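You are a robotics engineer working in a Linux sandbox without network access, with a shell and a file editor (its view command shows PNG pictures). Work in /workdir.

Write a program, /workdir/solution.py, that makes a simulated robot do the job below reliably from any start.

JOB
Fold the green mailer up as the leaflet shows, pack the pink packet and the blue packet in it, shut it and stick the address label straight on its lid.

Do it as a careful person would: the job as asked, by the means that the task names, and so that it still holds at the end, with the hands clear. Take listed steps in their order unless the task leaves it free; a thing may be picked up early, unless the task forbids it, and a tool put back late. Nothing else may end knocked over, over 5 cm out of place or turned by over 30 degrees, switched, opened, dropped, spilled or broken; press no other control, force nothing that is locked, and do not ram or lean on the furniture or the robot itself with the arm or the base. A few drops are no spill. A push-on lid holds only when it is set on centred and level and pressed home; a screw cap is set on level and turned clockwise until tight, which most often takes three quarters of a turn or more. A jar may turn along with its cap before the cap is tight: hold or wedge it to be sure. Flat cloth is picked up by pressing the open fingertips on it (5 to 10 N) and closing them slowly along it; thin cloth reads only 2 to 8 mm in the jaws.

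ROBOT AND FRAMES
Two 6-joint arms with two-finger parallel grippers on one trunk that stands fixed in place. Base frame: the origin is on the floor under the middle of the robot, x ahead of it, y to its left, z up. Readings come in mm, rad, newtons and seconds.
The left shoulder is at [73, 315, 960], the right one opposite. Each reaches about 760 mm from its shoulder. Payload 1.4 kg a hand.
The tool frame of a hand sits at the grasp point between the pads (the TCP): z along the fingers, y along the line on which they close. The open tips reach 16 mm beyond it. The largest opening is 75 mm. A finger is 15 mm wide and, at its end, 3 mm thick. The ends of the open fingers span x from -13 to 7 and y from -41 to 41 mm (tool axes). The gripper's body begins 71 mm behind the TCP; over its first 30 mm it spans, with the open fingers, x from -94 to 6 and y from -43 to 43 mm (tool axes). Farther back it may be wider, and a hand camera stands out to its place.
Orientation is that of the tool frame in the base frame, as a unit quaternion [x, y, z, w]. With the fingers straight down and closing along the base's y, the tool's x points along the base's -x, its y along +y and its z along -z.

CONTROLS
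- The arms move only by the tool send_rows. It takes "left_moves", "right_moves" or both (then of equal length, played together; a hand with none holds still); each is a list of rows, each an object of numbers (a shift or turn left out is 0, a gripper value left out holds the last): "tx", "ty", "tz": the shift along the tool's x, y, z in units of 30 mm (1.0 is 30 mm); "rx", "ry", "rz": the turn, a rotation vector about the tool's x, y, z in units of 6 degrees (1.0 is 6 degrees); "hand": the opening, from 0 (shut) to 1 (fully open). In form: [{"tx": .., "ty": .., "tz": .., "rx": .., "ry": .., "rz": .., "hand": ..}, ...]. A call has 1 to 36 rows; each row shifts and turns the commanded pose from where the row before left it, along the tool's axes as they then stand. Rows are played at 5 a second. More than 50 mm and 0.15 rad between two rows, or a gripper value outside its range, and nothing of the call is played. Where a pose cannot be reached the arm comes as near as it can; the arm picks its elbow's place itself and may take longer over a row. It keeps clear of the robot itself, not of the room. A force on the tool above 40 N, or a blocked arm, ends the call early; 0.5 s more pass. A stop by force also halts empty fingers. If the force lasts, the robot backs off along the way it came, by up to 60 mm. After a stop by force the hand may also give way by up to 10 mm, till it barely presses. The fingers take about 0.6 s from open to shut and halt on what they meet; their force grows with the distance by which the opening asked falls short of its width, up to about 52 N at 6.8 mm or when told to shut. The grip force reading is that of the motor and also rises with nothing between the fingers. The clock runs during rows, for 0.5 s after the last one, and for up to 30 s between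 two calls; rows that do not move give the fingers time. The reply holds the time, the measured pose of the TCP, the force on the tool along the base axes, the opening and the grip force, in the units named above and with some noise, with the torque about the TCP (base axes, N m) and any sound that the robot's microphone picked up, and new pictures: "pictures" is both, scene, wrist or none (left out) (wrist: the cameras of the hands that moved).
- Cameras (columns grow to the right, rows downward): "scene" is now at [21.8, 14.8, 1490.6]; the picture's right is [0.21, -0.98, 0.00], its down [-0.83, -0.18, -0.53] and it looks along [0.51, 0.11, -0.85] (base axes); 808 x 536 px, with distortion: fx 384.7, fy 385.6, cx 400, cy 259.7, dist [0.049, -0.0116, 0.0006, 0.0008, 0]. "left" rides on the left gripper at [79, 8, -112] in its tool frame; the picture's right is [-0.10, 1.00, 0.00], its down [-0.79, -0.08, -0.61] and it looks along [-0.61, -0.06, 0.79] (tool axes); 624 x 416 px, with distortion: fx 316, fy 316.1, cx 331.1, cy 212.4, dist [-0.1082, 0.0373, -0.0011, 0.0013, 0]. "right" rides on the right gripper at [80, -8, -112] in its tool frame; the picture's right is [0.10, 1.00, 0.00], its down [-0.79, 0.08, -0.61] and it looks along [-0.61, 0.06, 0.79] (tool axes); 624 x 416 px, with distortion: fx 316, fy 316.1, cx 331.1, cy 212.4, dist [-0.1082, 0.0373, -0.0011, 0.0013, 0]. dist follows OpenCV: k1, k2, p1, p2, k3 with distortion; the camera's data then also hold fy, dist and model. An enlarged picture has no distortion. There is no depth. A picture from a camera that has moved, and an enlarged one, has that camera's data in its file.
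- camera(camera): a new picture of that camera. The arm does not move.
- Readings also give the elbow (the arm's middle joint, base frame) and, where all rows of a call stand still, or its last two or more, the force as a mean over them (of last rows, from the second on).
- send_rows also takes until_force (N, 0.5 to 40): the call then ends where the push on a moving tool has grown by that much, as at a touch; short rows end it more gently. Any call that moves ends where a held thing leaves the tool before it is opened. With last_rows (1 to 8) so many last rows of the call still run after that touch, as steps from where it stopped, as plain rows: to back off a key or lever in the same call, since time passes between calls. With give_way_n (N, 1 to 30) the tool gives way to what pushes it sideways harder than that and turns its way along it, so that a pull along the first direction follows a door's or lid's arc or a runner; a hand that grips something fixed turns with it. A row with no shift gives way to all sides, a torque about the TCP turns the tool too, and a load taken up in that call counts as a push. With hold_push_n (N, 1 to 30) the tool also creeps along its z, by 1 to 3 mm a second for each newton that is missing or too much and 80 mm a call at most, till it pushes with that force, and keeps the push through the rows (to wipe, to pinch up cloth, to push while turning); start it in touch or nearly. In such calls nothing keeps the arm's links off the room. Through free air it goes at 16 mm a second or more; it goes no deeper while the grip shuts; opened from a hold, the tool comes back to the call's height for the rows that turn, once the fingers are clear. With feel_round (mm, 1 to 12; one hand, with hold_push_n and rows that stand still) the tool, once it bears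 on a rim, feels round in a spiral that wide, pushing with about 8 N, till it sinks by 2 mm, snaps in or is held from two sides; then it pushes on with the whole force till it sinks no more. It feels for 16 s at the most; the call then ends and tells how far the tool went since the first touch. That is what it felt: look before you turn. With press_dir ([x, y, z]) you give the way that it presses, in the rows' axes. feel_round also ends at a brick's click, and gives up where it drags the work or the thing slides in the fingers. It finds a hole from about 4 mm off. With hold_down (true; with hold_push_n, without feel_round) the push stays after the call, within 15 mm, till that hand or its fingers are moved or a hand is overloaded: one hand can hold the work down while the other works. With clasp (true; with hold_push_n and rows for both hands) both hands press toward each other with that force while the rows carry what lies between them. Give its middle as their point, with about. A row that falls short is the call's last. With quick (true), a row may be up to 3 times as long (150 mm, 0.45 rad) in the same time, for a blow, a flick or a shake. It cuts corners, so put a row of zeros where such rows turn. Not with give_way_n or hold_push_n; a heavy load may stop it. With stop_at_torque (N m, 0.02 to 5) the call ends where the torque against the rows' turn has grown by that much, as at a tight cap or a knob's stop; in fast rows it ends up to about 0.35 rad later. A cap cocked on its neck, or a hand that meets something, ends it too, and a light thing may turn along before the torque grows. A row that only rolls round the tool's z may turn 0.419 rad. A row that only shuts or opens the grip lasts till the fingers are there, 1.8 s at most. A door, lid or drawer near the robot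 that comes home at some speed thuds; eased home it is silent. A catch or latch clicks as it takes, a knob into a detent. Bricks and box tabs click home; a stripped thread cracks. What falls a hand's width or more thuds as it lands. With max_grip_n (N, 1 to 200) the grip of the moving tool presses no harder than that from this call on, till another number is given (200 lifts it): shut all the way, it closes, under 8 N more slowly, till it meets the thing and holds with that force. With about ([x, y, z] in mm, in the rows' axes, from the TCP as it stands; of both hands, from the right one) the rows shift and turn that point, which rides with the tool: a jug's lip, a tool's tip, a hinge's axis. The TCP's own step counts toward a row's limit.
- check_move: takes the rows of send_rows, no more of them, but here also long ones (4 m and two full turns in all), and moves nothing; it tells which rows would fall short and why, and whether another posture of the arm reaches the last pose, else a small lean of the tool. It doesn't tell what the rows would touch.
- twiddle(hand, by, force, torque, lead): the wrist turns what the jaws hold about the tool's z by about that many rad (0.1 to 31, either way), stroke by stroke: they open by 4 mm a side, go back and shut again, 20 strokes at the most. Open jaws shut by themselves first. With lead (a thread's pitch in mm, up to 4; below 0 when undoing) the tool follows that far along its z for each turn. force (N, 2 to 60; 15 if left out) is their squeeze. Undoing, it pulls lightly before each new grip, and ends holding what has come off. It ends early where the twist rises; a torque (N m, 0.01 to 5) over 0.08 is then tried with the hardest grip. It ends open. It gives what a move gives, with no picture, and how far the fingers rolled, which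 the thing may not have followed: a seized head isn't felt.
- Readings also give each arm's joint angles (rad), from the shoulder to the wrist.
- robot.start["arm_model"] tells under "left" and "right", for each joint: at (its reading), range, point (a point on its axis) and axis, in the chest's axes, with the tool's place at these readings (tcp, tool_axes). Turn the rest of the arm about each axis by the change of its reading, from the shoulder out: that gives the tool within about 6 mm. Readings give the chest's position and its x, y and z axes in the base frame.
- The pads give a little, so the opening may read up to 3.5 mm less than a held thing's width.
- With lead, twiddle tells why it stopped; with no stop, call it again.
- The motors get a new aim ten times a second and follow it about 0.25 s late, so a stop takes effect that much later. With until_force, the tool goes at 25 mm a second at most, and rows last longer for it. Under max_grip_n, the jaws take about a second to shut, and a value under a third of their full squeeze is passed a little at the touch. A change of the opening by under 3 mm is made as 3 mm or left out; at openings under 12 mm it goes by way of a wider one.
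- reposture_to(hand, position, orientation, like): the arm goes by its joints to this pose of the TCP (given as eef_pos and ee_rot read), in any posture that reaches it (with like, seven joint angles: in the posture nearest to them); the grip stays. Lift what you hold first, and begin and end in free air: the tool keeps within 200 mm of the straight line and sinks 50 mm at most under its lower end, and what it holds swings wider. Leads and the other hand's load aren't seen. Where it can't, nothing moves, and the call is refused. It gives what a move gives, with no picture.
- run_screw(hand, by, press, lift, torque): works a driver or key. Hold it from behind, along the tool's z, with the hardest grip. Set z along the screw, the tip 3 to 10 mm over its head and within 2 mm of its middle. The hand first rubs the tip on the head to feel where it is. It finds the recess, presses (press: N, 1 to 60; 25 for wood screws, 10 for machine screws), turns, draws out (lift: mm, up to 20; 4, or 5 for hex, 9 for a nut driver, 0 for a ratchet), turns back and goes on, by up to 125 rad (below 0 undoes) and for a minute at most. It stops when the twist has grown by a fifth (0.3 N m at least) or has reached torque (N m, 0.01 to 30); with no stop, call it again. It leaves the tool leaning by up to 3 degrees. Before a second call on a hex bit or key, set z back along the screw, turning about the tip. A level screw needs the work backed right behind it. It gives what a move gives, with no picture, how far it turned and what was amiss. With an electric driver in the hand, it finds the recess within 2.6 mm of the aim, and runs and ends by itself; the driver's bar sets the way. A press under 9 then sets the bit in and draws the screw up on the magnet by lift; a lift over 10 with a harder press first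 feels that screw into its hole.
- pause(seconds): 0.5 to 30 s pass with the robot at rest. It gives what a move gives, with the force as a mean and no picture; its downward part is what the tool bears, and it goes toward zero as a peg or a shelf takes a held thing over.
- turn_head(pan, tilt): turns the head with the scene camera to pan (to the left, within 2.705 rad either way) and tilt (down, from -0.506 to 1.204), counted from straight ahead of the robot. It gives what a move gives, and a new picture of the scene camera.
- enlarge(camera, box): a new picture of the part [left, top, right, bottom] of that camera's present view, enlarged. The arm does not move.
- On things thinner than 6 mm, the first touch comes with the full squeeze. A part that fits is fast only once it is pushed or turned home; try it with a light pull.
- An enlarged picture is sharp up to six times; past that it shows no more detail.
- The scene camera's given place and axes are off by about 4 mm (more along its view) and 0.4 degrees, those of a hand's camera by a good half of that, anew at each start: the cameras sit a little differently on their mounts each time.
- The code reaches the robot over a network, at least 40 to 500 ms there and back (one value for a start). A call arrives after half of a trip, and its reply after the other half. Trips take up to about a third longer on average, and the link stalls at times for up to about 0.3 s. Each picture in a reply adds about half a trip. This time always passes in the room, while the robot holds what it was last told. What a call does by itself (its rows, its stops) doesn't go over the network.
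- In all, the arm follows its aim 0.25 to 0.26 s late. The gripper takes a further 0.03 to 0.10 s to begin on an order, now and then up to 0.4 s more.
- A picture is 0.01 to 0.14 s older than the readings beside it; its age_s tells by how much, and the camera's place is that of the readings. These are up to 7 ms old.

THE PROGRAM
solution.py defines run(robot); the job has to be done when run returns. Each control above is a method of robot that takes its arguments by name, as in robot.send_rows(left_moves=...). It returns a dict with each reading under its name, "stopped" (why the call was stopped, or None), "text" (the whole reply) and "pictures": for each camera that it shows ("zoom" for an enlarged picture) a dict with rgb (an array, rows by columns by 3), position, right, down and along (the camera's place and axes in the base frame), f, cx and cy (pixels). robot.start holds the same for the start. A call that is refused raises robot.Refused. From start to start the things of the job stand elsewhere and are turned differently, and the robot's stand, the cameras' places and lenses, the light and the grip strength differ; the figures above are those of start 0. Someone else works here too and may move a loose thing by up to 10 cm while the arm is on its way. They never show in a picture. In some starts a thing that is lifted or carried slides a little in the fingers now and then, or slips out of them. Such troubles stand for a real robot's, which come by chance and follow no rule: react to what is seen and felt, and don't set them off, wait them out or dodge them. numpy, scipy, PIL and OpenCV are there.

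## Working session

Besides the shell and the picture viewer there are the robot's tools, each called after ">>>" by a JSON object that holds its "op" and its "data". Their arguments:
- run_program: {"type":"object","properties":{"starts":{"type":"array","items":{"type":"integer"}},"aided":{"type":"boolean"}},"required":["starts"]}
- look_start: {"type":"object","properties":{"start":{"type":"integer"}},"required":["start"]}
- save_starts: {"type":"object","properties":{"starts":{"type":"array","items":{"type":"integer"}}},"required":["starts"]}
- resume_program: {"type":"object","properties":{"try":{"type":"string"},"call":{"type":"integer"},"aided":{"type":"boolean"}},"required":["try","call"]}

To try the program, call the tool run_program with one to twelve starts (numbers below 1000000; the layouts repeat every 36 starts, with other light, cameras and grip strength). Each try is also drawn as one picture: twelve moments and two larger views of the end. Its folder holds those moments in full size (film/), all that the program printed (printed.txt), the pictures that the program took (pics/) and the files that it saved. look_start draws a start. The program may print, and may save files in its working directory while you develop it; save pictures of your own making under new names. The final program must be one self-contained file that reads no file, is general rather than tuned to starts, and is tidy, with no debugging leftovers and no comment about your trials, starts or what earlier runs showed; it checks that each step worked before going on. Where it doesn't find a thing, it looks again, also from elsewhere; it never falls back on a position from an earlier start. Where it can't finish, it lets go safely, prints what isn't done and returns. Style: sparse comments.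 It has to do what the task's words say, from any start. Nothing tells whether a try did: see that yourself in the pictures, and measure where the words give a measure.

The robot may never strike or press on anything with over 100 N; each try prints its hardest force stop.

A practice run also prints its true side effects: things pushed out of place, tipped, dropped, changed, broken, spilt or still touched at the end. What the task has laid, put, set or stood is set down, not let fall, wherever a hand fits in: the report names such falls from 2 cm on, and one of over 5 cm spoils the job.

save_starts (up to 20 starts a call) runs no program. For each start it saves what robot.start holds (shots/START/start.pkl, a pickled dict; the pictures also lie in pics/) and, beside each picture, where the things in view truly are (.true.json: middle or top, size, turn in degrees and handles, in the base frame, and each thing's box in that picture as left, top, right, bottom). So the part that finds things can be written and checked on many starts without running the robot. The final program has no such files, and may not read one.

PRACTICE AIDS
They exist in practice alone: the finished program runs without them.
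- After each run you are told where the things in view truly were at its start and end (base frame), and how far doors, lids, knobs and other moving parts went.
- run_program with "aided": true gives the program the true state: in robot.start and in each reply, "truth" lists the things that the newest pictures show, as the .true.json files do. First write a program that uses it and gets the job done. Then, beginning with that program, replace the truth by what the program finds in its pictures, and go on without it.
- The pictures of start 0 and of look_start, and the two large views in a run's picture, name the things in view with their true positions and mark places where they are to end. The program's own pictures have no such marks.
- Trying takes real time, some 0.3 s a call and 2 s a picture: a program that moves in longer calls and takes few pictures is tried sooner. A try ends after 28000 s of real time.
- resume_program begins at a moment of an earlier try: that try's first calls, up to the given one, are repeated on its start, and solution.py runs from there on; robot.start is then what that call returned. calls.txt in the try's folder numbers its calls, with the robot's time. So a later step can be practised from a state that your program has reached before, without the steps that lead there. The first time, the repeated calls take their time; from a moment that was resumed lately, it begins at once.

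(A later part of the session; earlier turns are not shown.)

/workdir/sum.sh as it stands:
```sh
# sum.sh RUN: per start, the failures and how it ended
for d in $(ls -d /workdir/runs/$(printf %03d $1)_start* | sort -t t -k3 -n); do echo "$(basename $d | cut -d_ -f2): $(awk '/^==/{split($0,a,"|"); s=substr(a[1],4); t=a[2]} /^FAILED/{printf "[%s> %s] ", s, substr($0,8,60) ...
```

```bash
cd /workdir && ls src && wc -l src/* && sh sum.sh 92
```

```text
arrange.py
blank.py
cal25.py
core.py
dev.py
dev2.py
dev3.py
e1.py
e10.py
e11.py
e12.py
e2.py
e3.py
e4.py
e5.py
e6.py
e7.py
e8.py
e9.py
ex.py
f1.py
fold.py
g1.py
g2.py
g3.py
h1.py
h2.py
k1.py
label.py
lid.py
main.py
mover.py
pack.py
plan.py
shape.py
sight.py
survey.py
t0.py
x1.py
x2.py
   210 src/arrange.py
    80 src/blank.py
     5 src/cal25.py
   348 src/core.py
    74 src/dev.py
    79 src/dev2.py
   102 src/dev3.py
    15 src/e1.py
    44 src/e10.py
    23 src/e11.py
    52 src/e12.py
    20 src/e2.py
    22 src/e3.py
    29 src/e4.py
    57 src/e5.py
    13 src/e6.py
    35 src/e7.py
    18 src/e8.py
    23 src/e9.py
    82 src/ex.py
    14 src/f1.py
   341 src/fold.py
    21 src/g1.py
     6 src/g2.py
    30 src/g3.py
    21 src/h1.py
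    20 src/h2.py
    20 src/k1.py
   112 src/label.py
   194 src/lid.py
    78 src/main.py
   182 src/mover.py
    97 src/pack.py
   102 src/plan.py
    63 src/shape.py
   244 src/sight.py
   223 src/survey.py
    39 src/t0.py
     1 src/x1.py
    19 src/x2.py
  3158 total
start40: [16 pack the blue packet > the blue packet is not in the fingers] DONE t 1633.0 real 2450 cpu 88 @26 rub the label down  call 800 t 1592.3 real 2399 cpu 88
start43: DONE t 1500.0 real 2290 cpu 82 @24 rub the label down  call 758 t 1457.3 real 2239 cpu 81
start44: [7 fold the right back ear > there is no room to fold an ear] DONE t 1519.5 real 2344 cpu 98 @25 rub the label down  call 767 t 1477.0 real 2290 cpu 98
start48: [14 pack the pink packet > the pink packet was moved] DONE t 1538.7 real 2370 cpu 97 @25 rub the label down  call 793 t 1494.2 real 2315 cpu 96
start49: [5 fold the left back ear > the card does not follow the hand] DONE t 1604.9 real 2429 cpu 93 @25 rub the label down  call 794 t 1559.4 real 2372 cpu 93
start50: DONE t 1763.6 real 2646 cpu 124 @25 rub the label down  call 856 t 1725.1 real 2599 cpu 123
start54: [1 lay the blank out > the blank does not slide into place] [16 pack the pink packet > there is no room to carry the pink packet] DONE t 2332.8 real 3279 cpu 172 @27 rub the label down  call 1043 t 2298.9 real 3231 cpu 172
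start56: [5 raise the back wall > the left hand did not get hold of the card] [6 raise the back wall > the right hand did not get hold of the card] [7 raise the back wall > the right hand did not get hold of the card] [8 raise the back wall > the right hand did not get hold of the card] [9 raise the back wall > the right hand did not get hold of the card] GAVE UP five tries to raise the back wal @9 raise the back wall  call 321 t 624.0 real 823 cpu 55
start67: [15 pack the pink packet > the pink packet is not in the fingers] DONE t 1815.5 real 2641 cpu 89 @26 rub the label down  call 795 t 1779.7 real 2599 cpu 88
start69: [3 lift the front wall > a hand was stopped] [5 raise the front wall > a hand was stopped] DONE t 1736.0 real 2578 cpu 100 @27 rub the label down  call 819 t 1702.7 real 2537 cpu 100
start75: DONE t 1565.1 real 2389 cpu 68 @24 rub the label down  call 810 t 1529.0 real 2344 cpu 67
start119: [14 pack the pink packet > the pink packet was moved] DONE t 1529.8 real 2387 cpu 125 @25 rub the label down  call 759 t 1497.7 real 2346 cpu 125
```

```bash
cd /workdir && cat build.py && cat src/core.py src/blank.py src/shape.py
```

```text
"""build.py [extra parts] [@RUN[.start]:checkpoint ...] [-until] [limit=SECONDS]"""
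import sys,glob,pickle
MAIN='core blank shape plan sight mover survey pack arrange fold lid label main'.split()
A=sys.argv[1:]; parts=MAIN+['dev3']+[a for a in A if a[0] not in '@-' and '=' not in a]; until=[a[1:] for a in A if a[0]=='-']; R={}
opt=dict(a.split('=') for a in A if '=' in a)
for a in A:
    if a[0]=='@':
        run,ck=a[1:].split(':'); run,_,start=run.partition('.'); d=glob.glob(f'/workdir/runs/{int(run):03d}_start{start or "*"}')[0]
        R[start]=(int(run),ck); print('resume',d,'call',pickle.load(open(f'{d}/ck_{ck}.pkl','rb'))[0])
s='\n\n'.join(open(f'/workdir/src/{n}.py').read() for n in parts)+f'\nRESUME={R!r}\nUNTIL={until[0] if until else None!r}\nLIMIT={opt.get("limit",6000)}\n'
open(opt.get('out','/workdir/solution.py'),'w').write(s)
import math
import re
from collections import Counter, namedtuple
from contextlib import suppress
from functools import cached_property, lru_cache, partial

import cv2
import numpy as np
from scipy.optimize import approx_fprime, least_squares
from scipy.sparse.csgraph import dijkstra
from scipy.spatial import ConvexHull
from scipy.spatial.transform import Rotation

TABLE = 740.0
DOWN = np.diag([-1.0, 1.0, -1.0])
Q_LOW = np.array([-2.58, -1.535, 0.035, -1.535, 0.035, -2.059])
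Q_HIGH = np.array([3.01, 2.059, 3.054, 1.535, 3.106, 2.059])
LAG = np.radians([0.17, 0.5, 0.36, 0.23, 0.34, 0.3])
STIFFNESS = np.array([80.0, 80.0, 80.0, 10.0, 10.0, 10.0])
FLEX = np.radians([0.04, 0.04, 0.04, 0.33, 0.35, 0.1])
TIP = np.array([1.0, 0.0, 14.5])
PALM = np.array([6.0, 0.0, -71.0])
UP = np.array([0.0, 0.0, 1.0])
NONE = np.zeros(3)
WIDEST = 75.0


class Failed(Exception):
    pass


class NoRoom(Failed):
    pass


def sin(degrees):
    return math.sin(math.radians(degrees))


def cos(degrees):
    return math.cos(math.radians(degrees))


def cross(a, b):
    return np.array([a[1] * b[2] - a[2] * b[1], a[2] * b[0] - a[0] * b[2], a[0] * b[1] - a[1] * b[0]])


def unit(v):
    v = np.asarray(v, float)
    return v / np.linalg.norm(v, axis=-1, keepdims=True)


def rot_x(a):
    c, s = math.cos(a), math.sin(a)
    return np.array([[1, 0, 0], [0, c, -s], [0, s, c]])


def rot_y(a):
    c, s = math.cos(a), math.sin(a)
    return np.array([[c, 0, s], [0, 1, 0], [-s, 0, c]])


def rot_z(a):
    c, s = math.cos(a), math.sin(a)
    return np.array([[c, -s, 0], [s, c, 0], [0, 0, 1]])


def rot_exp(v):
    return cv2.Rodrigues(np.asarray(v, float))[0]


def rot_log(R):
    return Rotation.from_matrix(R).as_rotvec()


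def frame(R=None, p=(0, 0, 0)):
    T = np.eye(4)
    if R is not None:
        T[:3, :3] = R
    T[:3, 3] = p
    return T


def inverse(T):
    return frame(T[:3, :3].T, -T[:3, :3].T @ T[:3, 3])


def apply(T, p):
    return np.asarray(p, float) @ T[:3, :3].T + T[:3, 3]


def nudge(x, about=(0, 0, 0)):
    R = rot_exp(x[3:6])
    return frame(R, x[:3] + np.asarray(about) - R @ about)


def shifted(T, d):
    return frame(T[:3, :3], T[:3, 3] + d)


def blend(A, B, s):
    R = A[:3, :3] @ rot_exp(s * rot_log(A[:3, :3].T @ B[:3, :3]))
    return frame(R, A[:3, 3] + s * (B[:3, 3] - A[:3, 3]))


def gap(A, B):
    c = (np.trace(A[:3, :3].T @ B[:3, :3]) - 1) / 2
    return np.linalg.norm(B[:3, 3] - A[:3, 3]), math.acos(min(1.0, max(-1.0, c)))


def heading(T):
    return math.degrees(math.atan2(T[1, 0], T[0, 0]))


def attitude(yaw=0.0, pitch=0.0, roll=0.0):
    """Fingers down at zero; pitch swings them along the heading, roll to its left (degrees)."""
    return rot_z(math.radians(yaw)) @ rot_y(-math.radians(pitch)) @ rot_x(math.radians(roll)) @ DOWN


class Arm:
    """Kinematics of one arm, with the errors between its readings and its true pose."""

    def __init__(self, name):
        self.name = name
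        self.side = 1 if name == "left" else -1
        self.shoulder = np.array([60.0, 300.0 * self.side, 960.0])
        self.offset = np.zeros(6)
        self.base = np.eye(4)
        self.mount = np.eye(4)
        self.trim = np.zeros(6)
        self.way = np.zeros(6)
        self.lead = np.zeros(6)
        self.grip = 1.0
        self.q = self.aim = self.sent = None

    def links(self, q):
        s = self.side
        yaw = rot_z(-s * q[0])
        shoulder = self.shoulder + yaw @ [20, 0, 0]
        elbow = shoulder + yaw @ rot_y(q[1]) @ [0, 0, 264]
        wrist = elbow + yaw @ rot_y(q[1] + q[2]) @ [-60, 0, 245]
        R = yaw @ rot_y(q[1] + q[2] + q[3] - math.pi)
        knuckle = wrist - 74 * R[:, 2]
        R = R @ rot_x(s * (q[4] - math.pi / 2)) @ rot_z(s * q[5]) @ DOWN
        return frame(R, knuckle + R @ [44, 0, 166.3]), np.array([shoulder, elbow, wrist, knuckle])

    def joints_for(self, T):
        s = self.side
        d = apply(T, [-44, 0, -166.3]) - self.shoulder
        heading = math.atan2(d[1], d[0])
        M = rot_z(-heading) @ T[:3, :3] @ DOWN
        tilt = math.atan2(M[0, 2], M[2, 2])
        r = math.hypot(d[0], d[1]) - 20 + 74 * math.sin(tilt)
        z = d[2] + 74 * math.cos(tilt)
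        reach, fore = math.hypot(r, z), math.hypot(245, 60)
        bend = math.acos(max(-1.0, min(0.995, (reach ** 2 - 264 ** 2 - fore ** 2) / (2 * 264 * fore))))
        q2 = math.atan2(r, z) - math.atan2(fore * math.sin(bend), 264 + fore * math.cos(bend))
        q3 = bend + math.atan2(60, 245)
        return np.array([-s * heading, q2, q3, tilt + math.pi - q2 - q3,
                         math.pi / 2 - s * math.asin(M[1, 2]), s * math.atan2(M[1, 0], M[1, 1])])

    def sag(self, q):
        T, (shoulder, elbow, wrist, knuckle) = self.links(q)
        out = np.array([math.cos(q[0]), -self.side * math.sin(q[0]), 0])
        mass = apply(T, [-35, 0, -105])
        lever = mass - knuckle
        weight = np.array([-lever[1], lever[0], 0]) * 0.00687
        turn = cross([-out[1], out[0], 0], wrist - knuckle) * self.side / 74
        g = np.array([0, (5.5 * elbow + 16.5 * wrist + 3.4 * knuckle + 6.9 * mass - 32.3 * shoulder) @ out / 1000 + 1.4,
                      0, (5.6 * knuckle + 6.87 * mass - 12.47 * wrist) @ out / 1000,
                      weight @ turn, -self.side * weight @ T[:3, 2]])
        return np.radians(g * [0, 0.04, 0, 0.33, 0.35, 0.1] + np.tanh(g / 0.03) * [0, 0, 0, 0.09, 0.05, 0.15])

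    def true_pose(self, q, way=0.0):
        return self.base @ self.links(q + self.offset + self.sag(q) - [0.0023 * way, 0, 0, 0, 0, 0])[0]

    def solve(self, T):
        q = self.joints_for(inverse(self.base) @ T) - self.offset
        return q - self.sag(q)

    def levers(self, q, at=TIP):
        """Joint torques (N m) per newton at a tool point."""
        T, (shoulder, elbow, wrist, knuckle) = self.links(q)
        s, p = self.side, apply(T, at)
        across = np.array([s * math.sin(q[0]), math.cos(q[0]), 0])
        axes = [[0, 0, -s], across, across, across, s * cross(across, wrist - knuckle) / 74, -s * T[:3, 2]]
        return cross(np.transpose(axes), (p - [self.shoulder, shoulder, elbow, wrist, knuckle, knuckle]).T).T / 1000

    def lean(self, q, force, at=TIP):
        """How far the command must lead the joints for the tool point to exert this force."""
        return self.levers(q, at) @ force * (1 / STIFFNESS + FLEX)

    def give(self, at=TIP):
        """How far (mm) a tool point yields to each newton."""
        J = self.levers(self.q, at)
        return 1000 * J.T @ (J / STIFFNESS[:, None])

    def miss(self, at=TIP):
        return apply(self.goal, at) - apply(self.pose, at)

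    def slack(self, q):
        """Distance (rad) to the nearest joint limit."""
        return min((q - Q_LOW).min(), (Q_HIGH - q).min())

    def stretch(self, q):
        """How much farther (mm) the arm could reach."""
        return 64.5 * max(0, q[2] + min(0, self.offset[2]) - 0.24) ** 2

    def at_ease(self, q, slack):
        return self.slack(q) > slack and self.stretch(q) > 3

    def check(self, qs):
        if min(map(self.slack, qs)) < -0.025:
            raise Failed(f"the {self.name} arm does not reach")
        return qs

    @property
    def loaded(self):
        return self.q - FLEX * (self.aim + self.lead - self.q) * STIFFNESS * self.lead.any()

    @property
    def pose(self):
        return self.true_pose(self.loaded, self.way[0])

    @property
    def goal(self):
        return self.true_pose(self.aim)


class Body:
    """The robot, commanded in true poses."""

    clicks = 0

    def __init__(self, robot):
        self.robot = robot
        self.left, self.right = self.arms = Arm("left"), Arm("right")
        self.take(robot.start)
        for arm in self.arms:
            self.resync(arm)

    def take(self, reply):
        self.reply = reply
        self.clicks += str(reply.get("heard")).count("click")
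        for arm in self.arms:
            n = arm.name
            if n + "_eef_pos" not in reply:
                continue
            arm.read = frame(Rotation.from_quat(reply[n + "_ee_rot"]).as_matrix(), reply[n + "_eef_pos"])
            arm.q = np.array(reply[n + "_joint angles"])[[0, 1, 3, 4, 5, 6]]
            arm.force = np.array(reply.get(n + "_mean force", reply[n + "_wrist_force"]))
            arm.opening = reply[n + "_opening"]
        return reply

    def resync(self, arm):
        arm.sent, arm.aim, arm.trim, arm.lead = arm.read.copy(), arm.q.copy(), np.zeros(6), np.zeros(6)

    def relax(self, arm):
        """Make the pose that the hand has reached its commanded one."""
        orientation, joints = Rotation.from_matrix(arm.read[:3, :3]).as_quat(), np.insert(arm.q, 2, 0)
        with suppress(self.robot.Refused):
            self.robot.reposture_to(hand=arm.name, position=arm.read[:3, 3].tolist(), orientation=orientation.tolist(), like=joints.tolist())
            self.resync(arm)

    def rows(self, arm, steps):
        out = []
        for q, grip, lead in steps:
            arm.way = np.clip(arm.way + (q - arm.aim) / 0.004, -1, 1)
            arm.trim = arm.trim * np.exp(-np.abs(q - arm.aim) / 0.05)
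            arm.aim, arm.lead = q, lead
            T = arm.links(q + arm.trim + LAG * arm.way + lead)[0]
            step = inverse(arm.sent) @ T
            arm.sent = T
            values = np.r_[step[:3, 3] / 30, np.degrees(rot_log(step[:3, :3])) / 6]
            row = dict(zip(("tx", "ty", "tz", "rx", "ry", "rz"), values.tolist()))
            if grip is not None:
                row["hand"] = arm.grip = float(grip)
            out.append(row)
        return out

    def parted(self, paths, grips, leads):
        """Each arm's (joints, grip, lead) row by row, with long steps cut up."""
        n = len(next(iter(paths.values())))
        steps = {a: [(a.aim, None, a.lead)] for a in paths}
        for i in range(n):
            ends = {a: (qs[i], leads[a][i] if a in leads else a.lead) for a, qs in paths.items()}
            starts = {a: steps[a][-1] for a in paths}
            sizes = [gap(a.links(starts[a][0] + starts[a][2])[0], a.links(q + lead)[0]) for a, (q, lead) in ends.items()]
            swings = [np.abs(q - starts[a][0]).max() / 0.2 for a, (q, _) in ends.items()]
            parts = math.ceil(max(1, *swings, *(max(d / 36, turn / 0.11) for d, turn in sizes)))
            for arm, (q, lead) in ends.items():
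                q0, _, lead0 = starts[arm]
                grip = grips[arm][i] if np.ndim(grips.get(arm)) else grips.get(arm)
                steps[arm] += [(q0 + (q - q0) * k / parts, grip, lead0 + (lead - lead0) * k / parts)
                               for k in range(1, parts + 1)]
        return {a: rows[1:] for a, rows in steps.items()}

    def play(self, paths, grips=None, leads=None, **options):
        """Play joint paths of equal length, one per arm."""
        steps = self.parted(paths, grips or {}, leads or {})
        count = max(map(len, steps.values()))
        for i in range(0, count, 36):
            moves = {a.name + "_moves": self.rows(a, rows[i:i + 36]) for a, rows in steps.items()}
            reply = self.take(self.robot.send_rows(**moves, **options))
            if reply["stopped"] or "out of reach" in reply["text"]:
                steps = {arm: steps.get(arm, [(arm.aim, None, arm.lead)] * count) for arm in self.arms}
                for arm in self.arms if reply["stopped"] else paths:
                    self.resync(arm)
                # Card that eases between open jaws ends a call like a lost load; the rest is played on.
                eased = re.search(r"row (\d+).*held thing", reply["text"])
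                if not eased:
                    return False
                rest = {arm: list(zip(*rows[i + int(eased[1]) - 1:])) for arm, rows in steps.items()}
                return self.play(*({arm: parts[k] for arm, parts in rest.items()} for k in range(3)), **options)
        return True

    def sweep(self, arm, start, end):
        """A path that is straight in joint space, and slow at both ends."""
        distance, angle = gap(arm.links(start)[0], arm.links(end)[0])
        n = math.ceil(max(np.abs(end - start).max() / 0.1, distance / 32, angle / 0.1, 1))
        speeds = np.r_[0.35, 0.7, np.ones(n - 1), 0.6, 0.3, 0.1]
        return list(start + np.outer(np.cumsum(speeds) / speeds.sum(), end - start))

    def hold(self, arm, rows=1, grip=None, **options):
        return self.play({arm: [arm.aim] * rows}, {arm: grip}, **options)

    def settle(self, *arms, tolerance=1.0, tries=4):
        """Work the joints against their friction until the free hands stand where they were sent."""
        for _ in range(tries):
            late = [a for a in arms if gap(a.true_pose(a.q), a.goal)[0] > tolerance]
            if not late:
                break
            for arm in late:
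                miss = arm.aim - arm.q
                off, way = np.abs(miss) > 0.0012, np.sign(miss)
                further = off & (arm.way * way > 0.9)
                arm.trim = np.clip(np.where(further, arm.trim + 0.8 * miss, arm.trim * np.where(off, 0.5, 1)), -0.02, 0.02)
                arm.way = np.where(off, way, arm.way)
            if not self.play({a: [a.aim] for a in late}):
                raise Failed("a hand is blocked")


def aimed(point, z, x, at=TIP):
    """Pose with the fingers along z, the camera side toward x and the tool point `at` on point."""
    z = unit(z)
    x = unit(np.asarray(x, float) - np.dot(x, z) * z)
    R = np.column_stack([x, cross(z, x), z])
    return frame(R, np.asarray(point, float) - R @ at)
def mirrored(points):
    return [(-u, v) for u, v in points][::-1]


def symmetric(points):
    return points + mirrored(points)


def blank_panels():
    """Panels by name: parent, a point on the crease, the direction away from it, and the outline."""
    ear = [(85.4, 62.7), (136, 62.7), (139.5, 65.6), (139.5, 104.3), (115.3, 118), (85.4, 120.5)]
    panels = {
        "base": (None, (0, 0), (0, 0), symmetric([(88.5, -59), (88.5, 59)])),
        "front": ("base", (0, -59), (0, -1),
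                  symmetric([(5.2, -113.1), (9.1, -117), (10.5, -122.2), (85.4, -122.2), (85.4, -59)])),
        "back": ("base", (0, 59), (0, 1), symmetric([(85.4, 59), (85.4, 122)])),
        "lid": ("back", (0, 122), (0, 1), symmetric([(77.3, 122), (77.3, 236.4)])),
        "tuck": ("lid", (0, 236.4), (0, 1),
                 symmetric([(72, 236.4), (72, 271.5), (70.2, 279.8), (65.8, 286.9), (59, 291.8), (50.5, 293.4)])),
    }
    right = {
        "front ear": ("front", 85.4, [(u, -v) for u, v in ear][::-1]),
        "back ear": ("back", 85.4, ear),
        "wing": ("lid", 77.3, [(77.3, 124), (93.7, 130.8), (104, 138.4), (117, 152.8), (130.7, 173.5),
                               (130.7, 211.6), (77.3, 229.6)]),
        "outer": ("base", 88.5, [(88.5, -60.1), (151.3, -60.1), (151.3, 60.1), (88.5, 60.1)]),
        "top": ("outer", 151.3, [(151.3, -56.1), (158, -56.1), (158, 56.1), (151.3, 56.1)]),
        "inner": ("top", 158, [(158, -56), (219.1, -53), (219.1, 53), (158, 56)]),
    }
    for s in (1, -1):
        for name, (parent, u, outline) in right.items():
            parent = (parent, s) if parent in right else parent
            panels[name, s] = (parent, (s * u, 0), (s, 0), outline if s > 0 else mirrored(outline))
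    return panels


PANELS = blank_panels()
CARD = 3.0


@lru_cache(4096)
def creased(name, angle):
    _, point, away, _ = PANELS[name]
    return nudge(np.array([0, 0, 0, away[1], -away[0], 0]) * math.radians(angle), np.array([*point, CARD / 2]))


def panel_pose(name, angles):
    """A panel's move from its place in the flat blank, for crease angles in degrees."""
    parent = PANELS[name][0]
    return panel_pose(parent, angles) @ creased(name, angles.get(name, 0.0)) if parent else np.eye(4)


def folded(angles):
    return {name: panel_pose(name, angles) for name in PANELS}


def crease_line(name, angles):
    """A point on a crease, and the axis about which it folds."""
    _, point, away, _ = PANELS[name]
    T = panel_pose(name, angles)
    return apply(T, [*point, CARD / 2]), T[:3, :3] @ [away[1], -away[0], 0]


@lru_cache(None)
def panel_size(name):
    """A panel's length along its crease, and its width from there."""
    _, point, away, outline = PANELS[name]
    out = (np.array(outline) - point) @ away
    return np.ptp(np.array(outline)[out < 0.1] @ away[::-1]), out.max()


def crease_moment(name, angle, rest):
    """The moment (N mm) that holds a crease at this angle."""
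    spring = max(12.0, 0.44 * abs(angle) + 5, 0.8 * abs(rest) + 9)
    ears = np.interp(angle, [135, 143], [0, 250]) if name in ("front", "back") else 0
    return ears + 1.35 * panel_size(name)[0] * min(1.0, max(-1.0 if rest < 10 else -0.2, (angle - rest) / spring))


def sprung_back(angle):
    return math.copysign(max(0.0, 0.56 * abs(angle) - 5), angle)
def block(x, y, z):
    return np.array([[a, b, c] for a in x for b in y for c in z], float)


def strung(p, q, pitch):
    return np.linspace(p, q, int(np.linalg.norm(np.subtract(q, p)) / pitch) + 2)


def thinned(points, pitch):
    return points[np.sort(np.unique((points / pitch).round(), axis=0, return_index=True)[1])]


class Shape:
    """Convex solids, known by their faces and by points along their edges."""

    def __init__(self, *solids, pitch=22.0):
        self.solids = solids
        hulls = [ConvexHull(corners) for corners in solids]
        faces = [np.unique(hull.equations.round(4), axis=0) for hull in hulls]
        self.faces = np.concatenate(faces)
        self.ends = np.cumsum([0] + [len(f) for f in faces])
        edges = [strung(*hull.points[[s[i], s[i - 1]]], pitch) for hull in hulls for s in hull.simplices for i in range(3)]
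        self.points = np.concatenate([*solids, thinned(np.concatenate(edges), pitch)])

    def distances(self, points):
        """Each solid's distance from the nearest of the points."""
        heights = self.faces[:, :3] @ points.T + self.faces[:, 3:]
        return np.array([heights[a:b].max(0).min() for a, b in zip(self.ends, self.ends[1:])])


FINGER = np.r_[block((-5, 6.5), (0, 2.5), [14.5]), block((-89, 24), (0, 30), [-50]), block((-89, 10), (0, 30), [-70])]
HAND_BODY = [block((-94, 8), (-43, 43), (-101, -71)), block((-76, -12), (-32, 32), (-200, -100)),
             block((62, 102), (-26, 26), (-135, -100)), block((-10, 70), (-8, 8), (-140, -125))]
TRUNK = Shape(block((-100, 150), (-425, 425), (0, 855)), block((-100, 100), (-350, 350), (855, 1010)), pitch=2000)
DEPTH = 620
WALLS = [block((3, 400), (-2000, 400), (-700, 1500)), block((-1500, 400), (3, 400), (-700, 1500))]
PACKET = block((-41, 41), (-25, 25), (-9, 9))
LABEL = block((-50, 50), (-46, 46), (-0.5, 0))
SOLIDS = {"pink": PACKET, "blue": PACKET, "label": block((-50, 50), (-48, 46), (-40, 8)), "feeder": block((-64, 64), (-22, 100), (-110, 0))}


@lru_cache(None)
def hand_shape(opening):
    finger = FINGER + [0, opening / 2, 0]
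    return Shape(finger, finger * [1, -1, 1], *HAND_BODY)


def panel_points(outline, pitch=7.0):
    outline = np.array(outline, np.float32)
    (u0, v0), (u1, v1) = outline.min(0), outline.max(0)
    inner = [(u, v) for u in np.arange(u0, u1, 3 * pitch) for v in np.arange(v0, v1, 3 * pitch)
             if cv2.pointPolygonTest(outline, (float(u), float(v)), False) > 0]
    rim = np.concatenate([strung(p, q, pitch)[1:] for p, q in zip(outline, np.roll(outline, 1, 0))])
    points = np.r_[rim, np.reshape(inner, (-1, 2))]
    return np.c_[points, np.full(len(points), CARD / 2)]


PANEL_POINTS = {name: panel_points(panel[3]) for name, panel in PANELS.items()}


@lru_cache(256)
def card_points(angles, without=()):
    return np.concatenate([apply(T, PANEL_POINTS[name]) for name, T in folded(dict(angles)).items() if name not in without])
```

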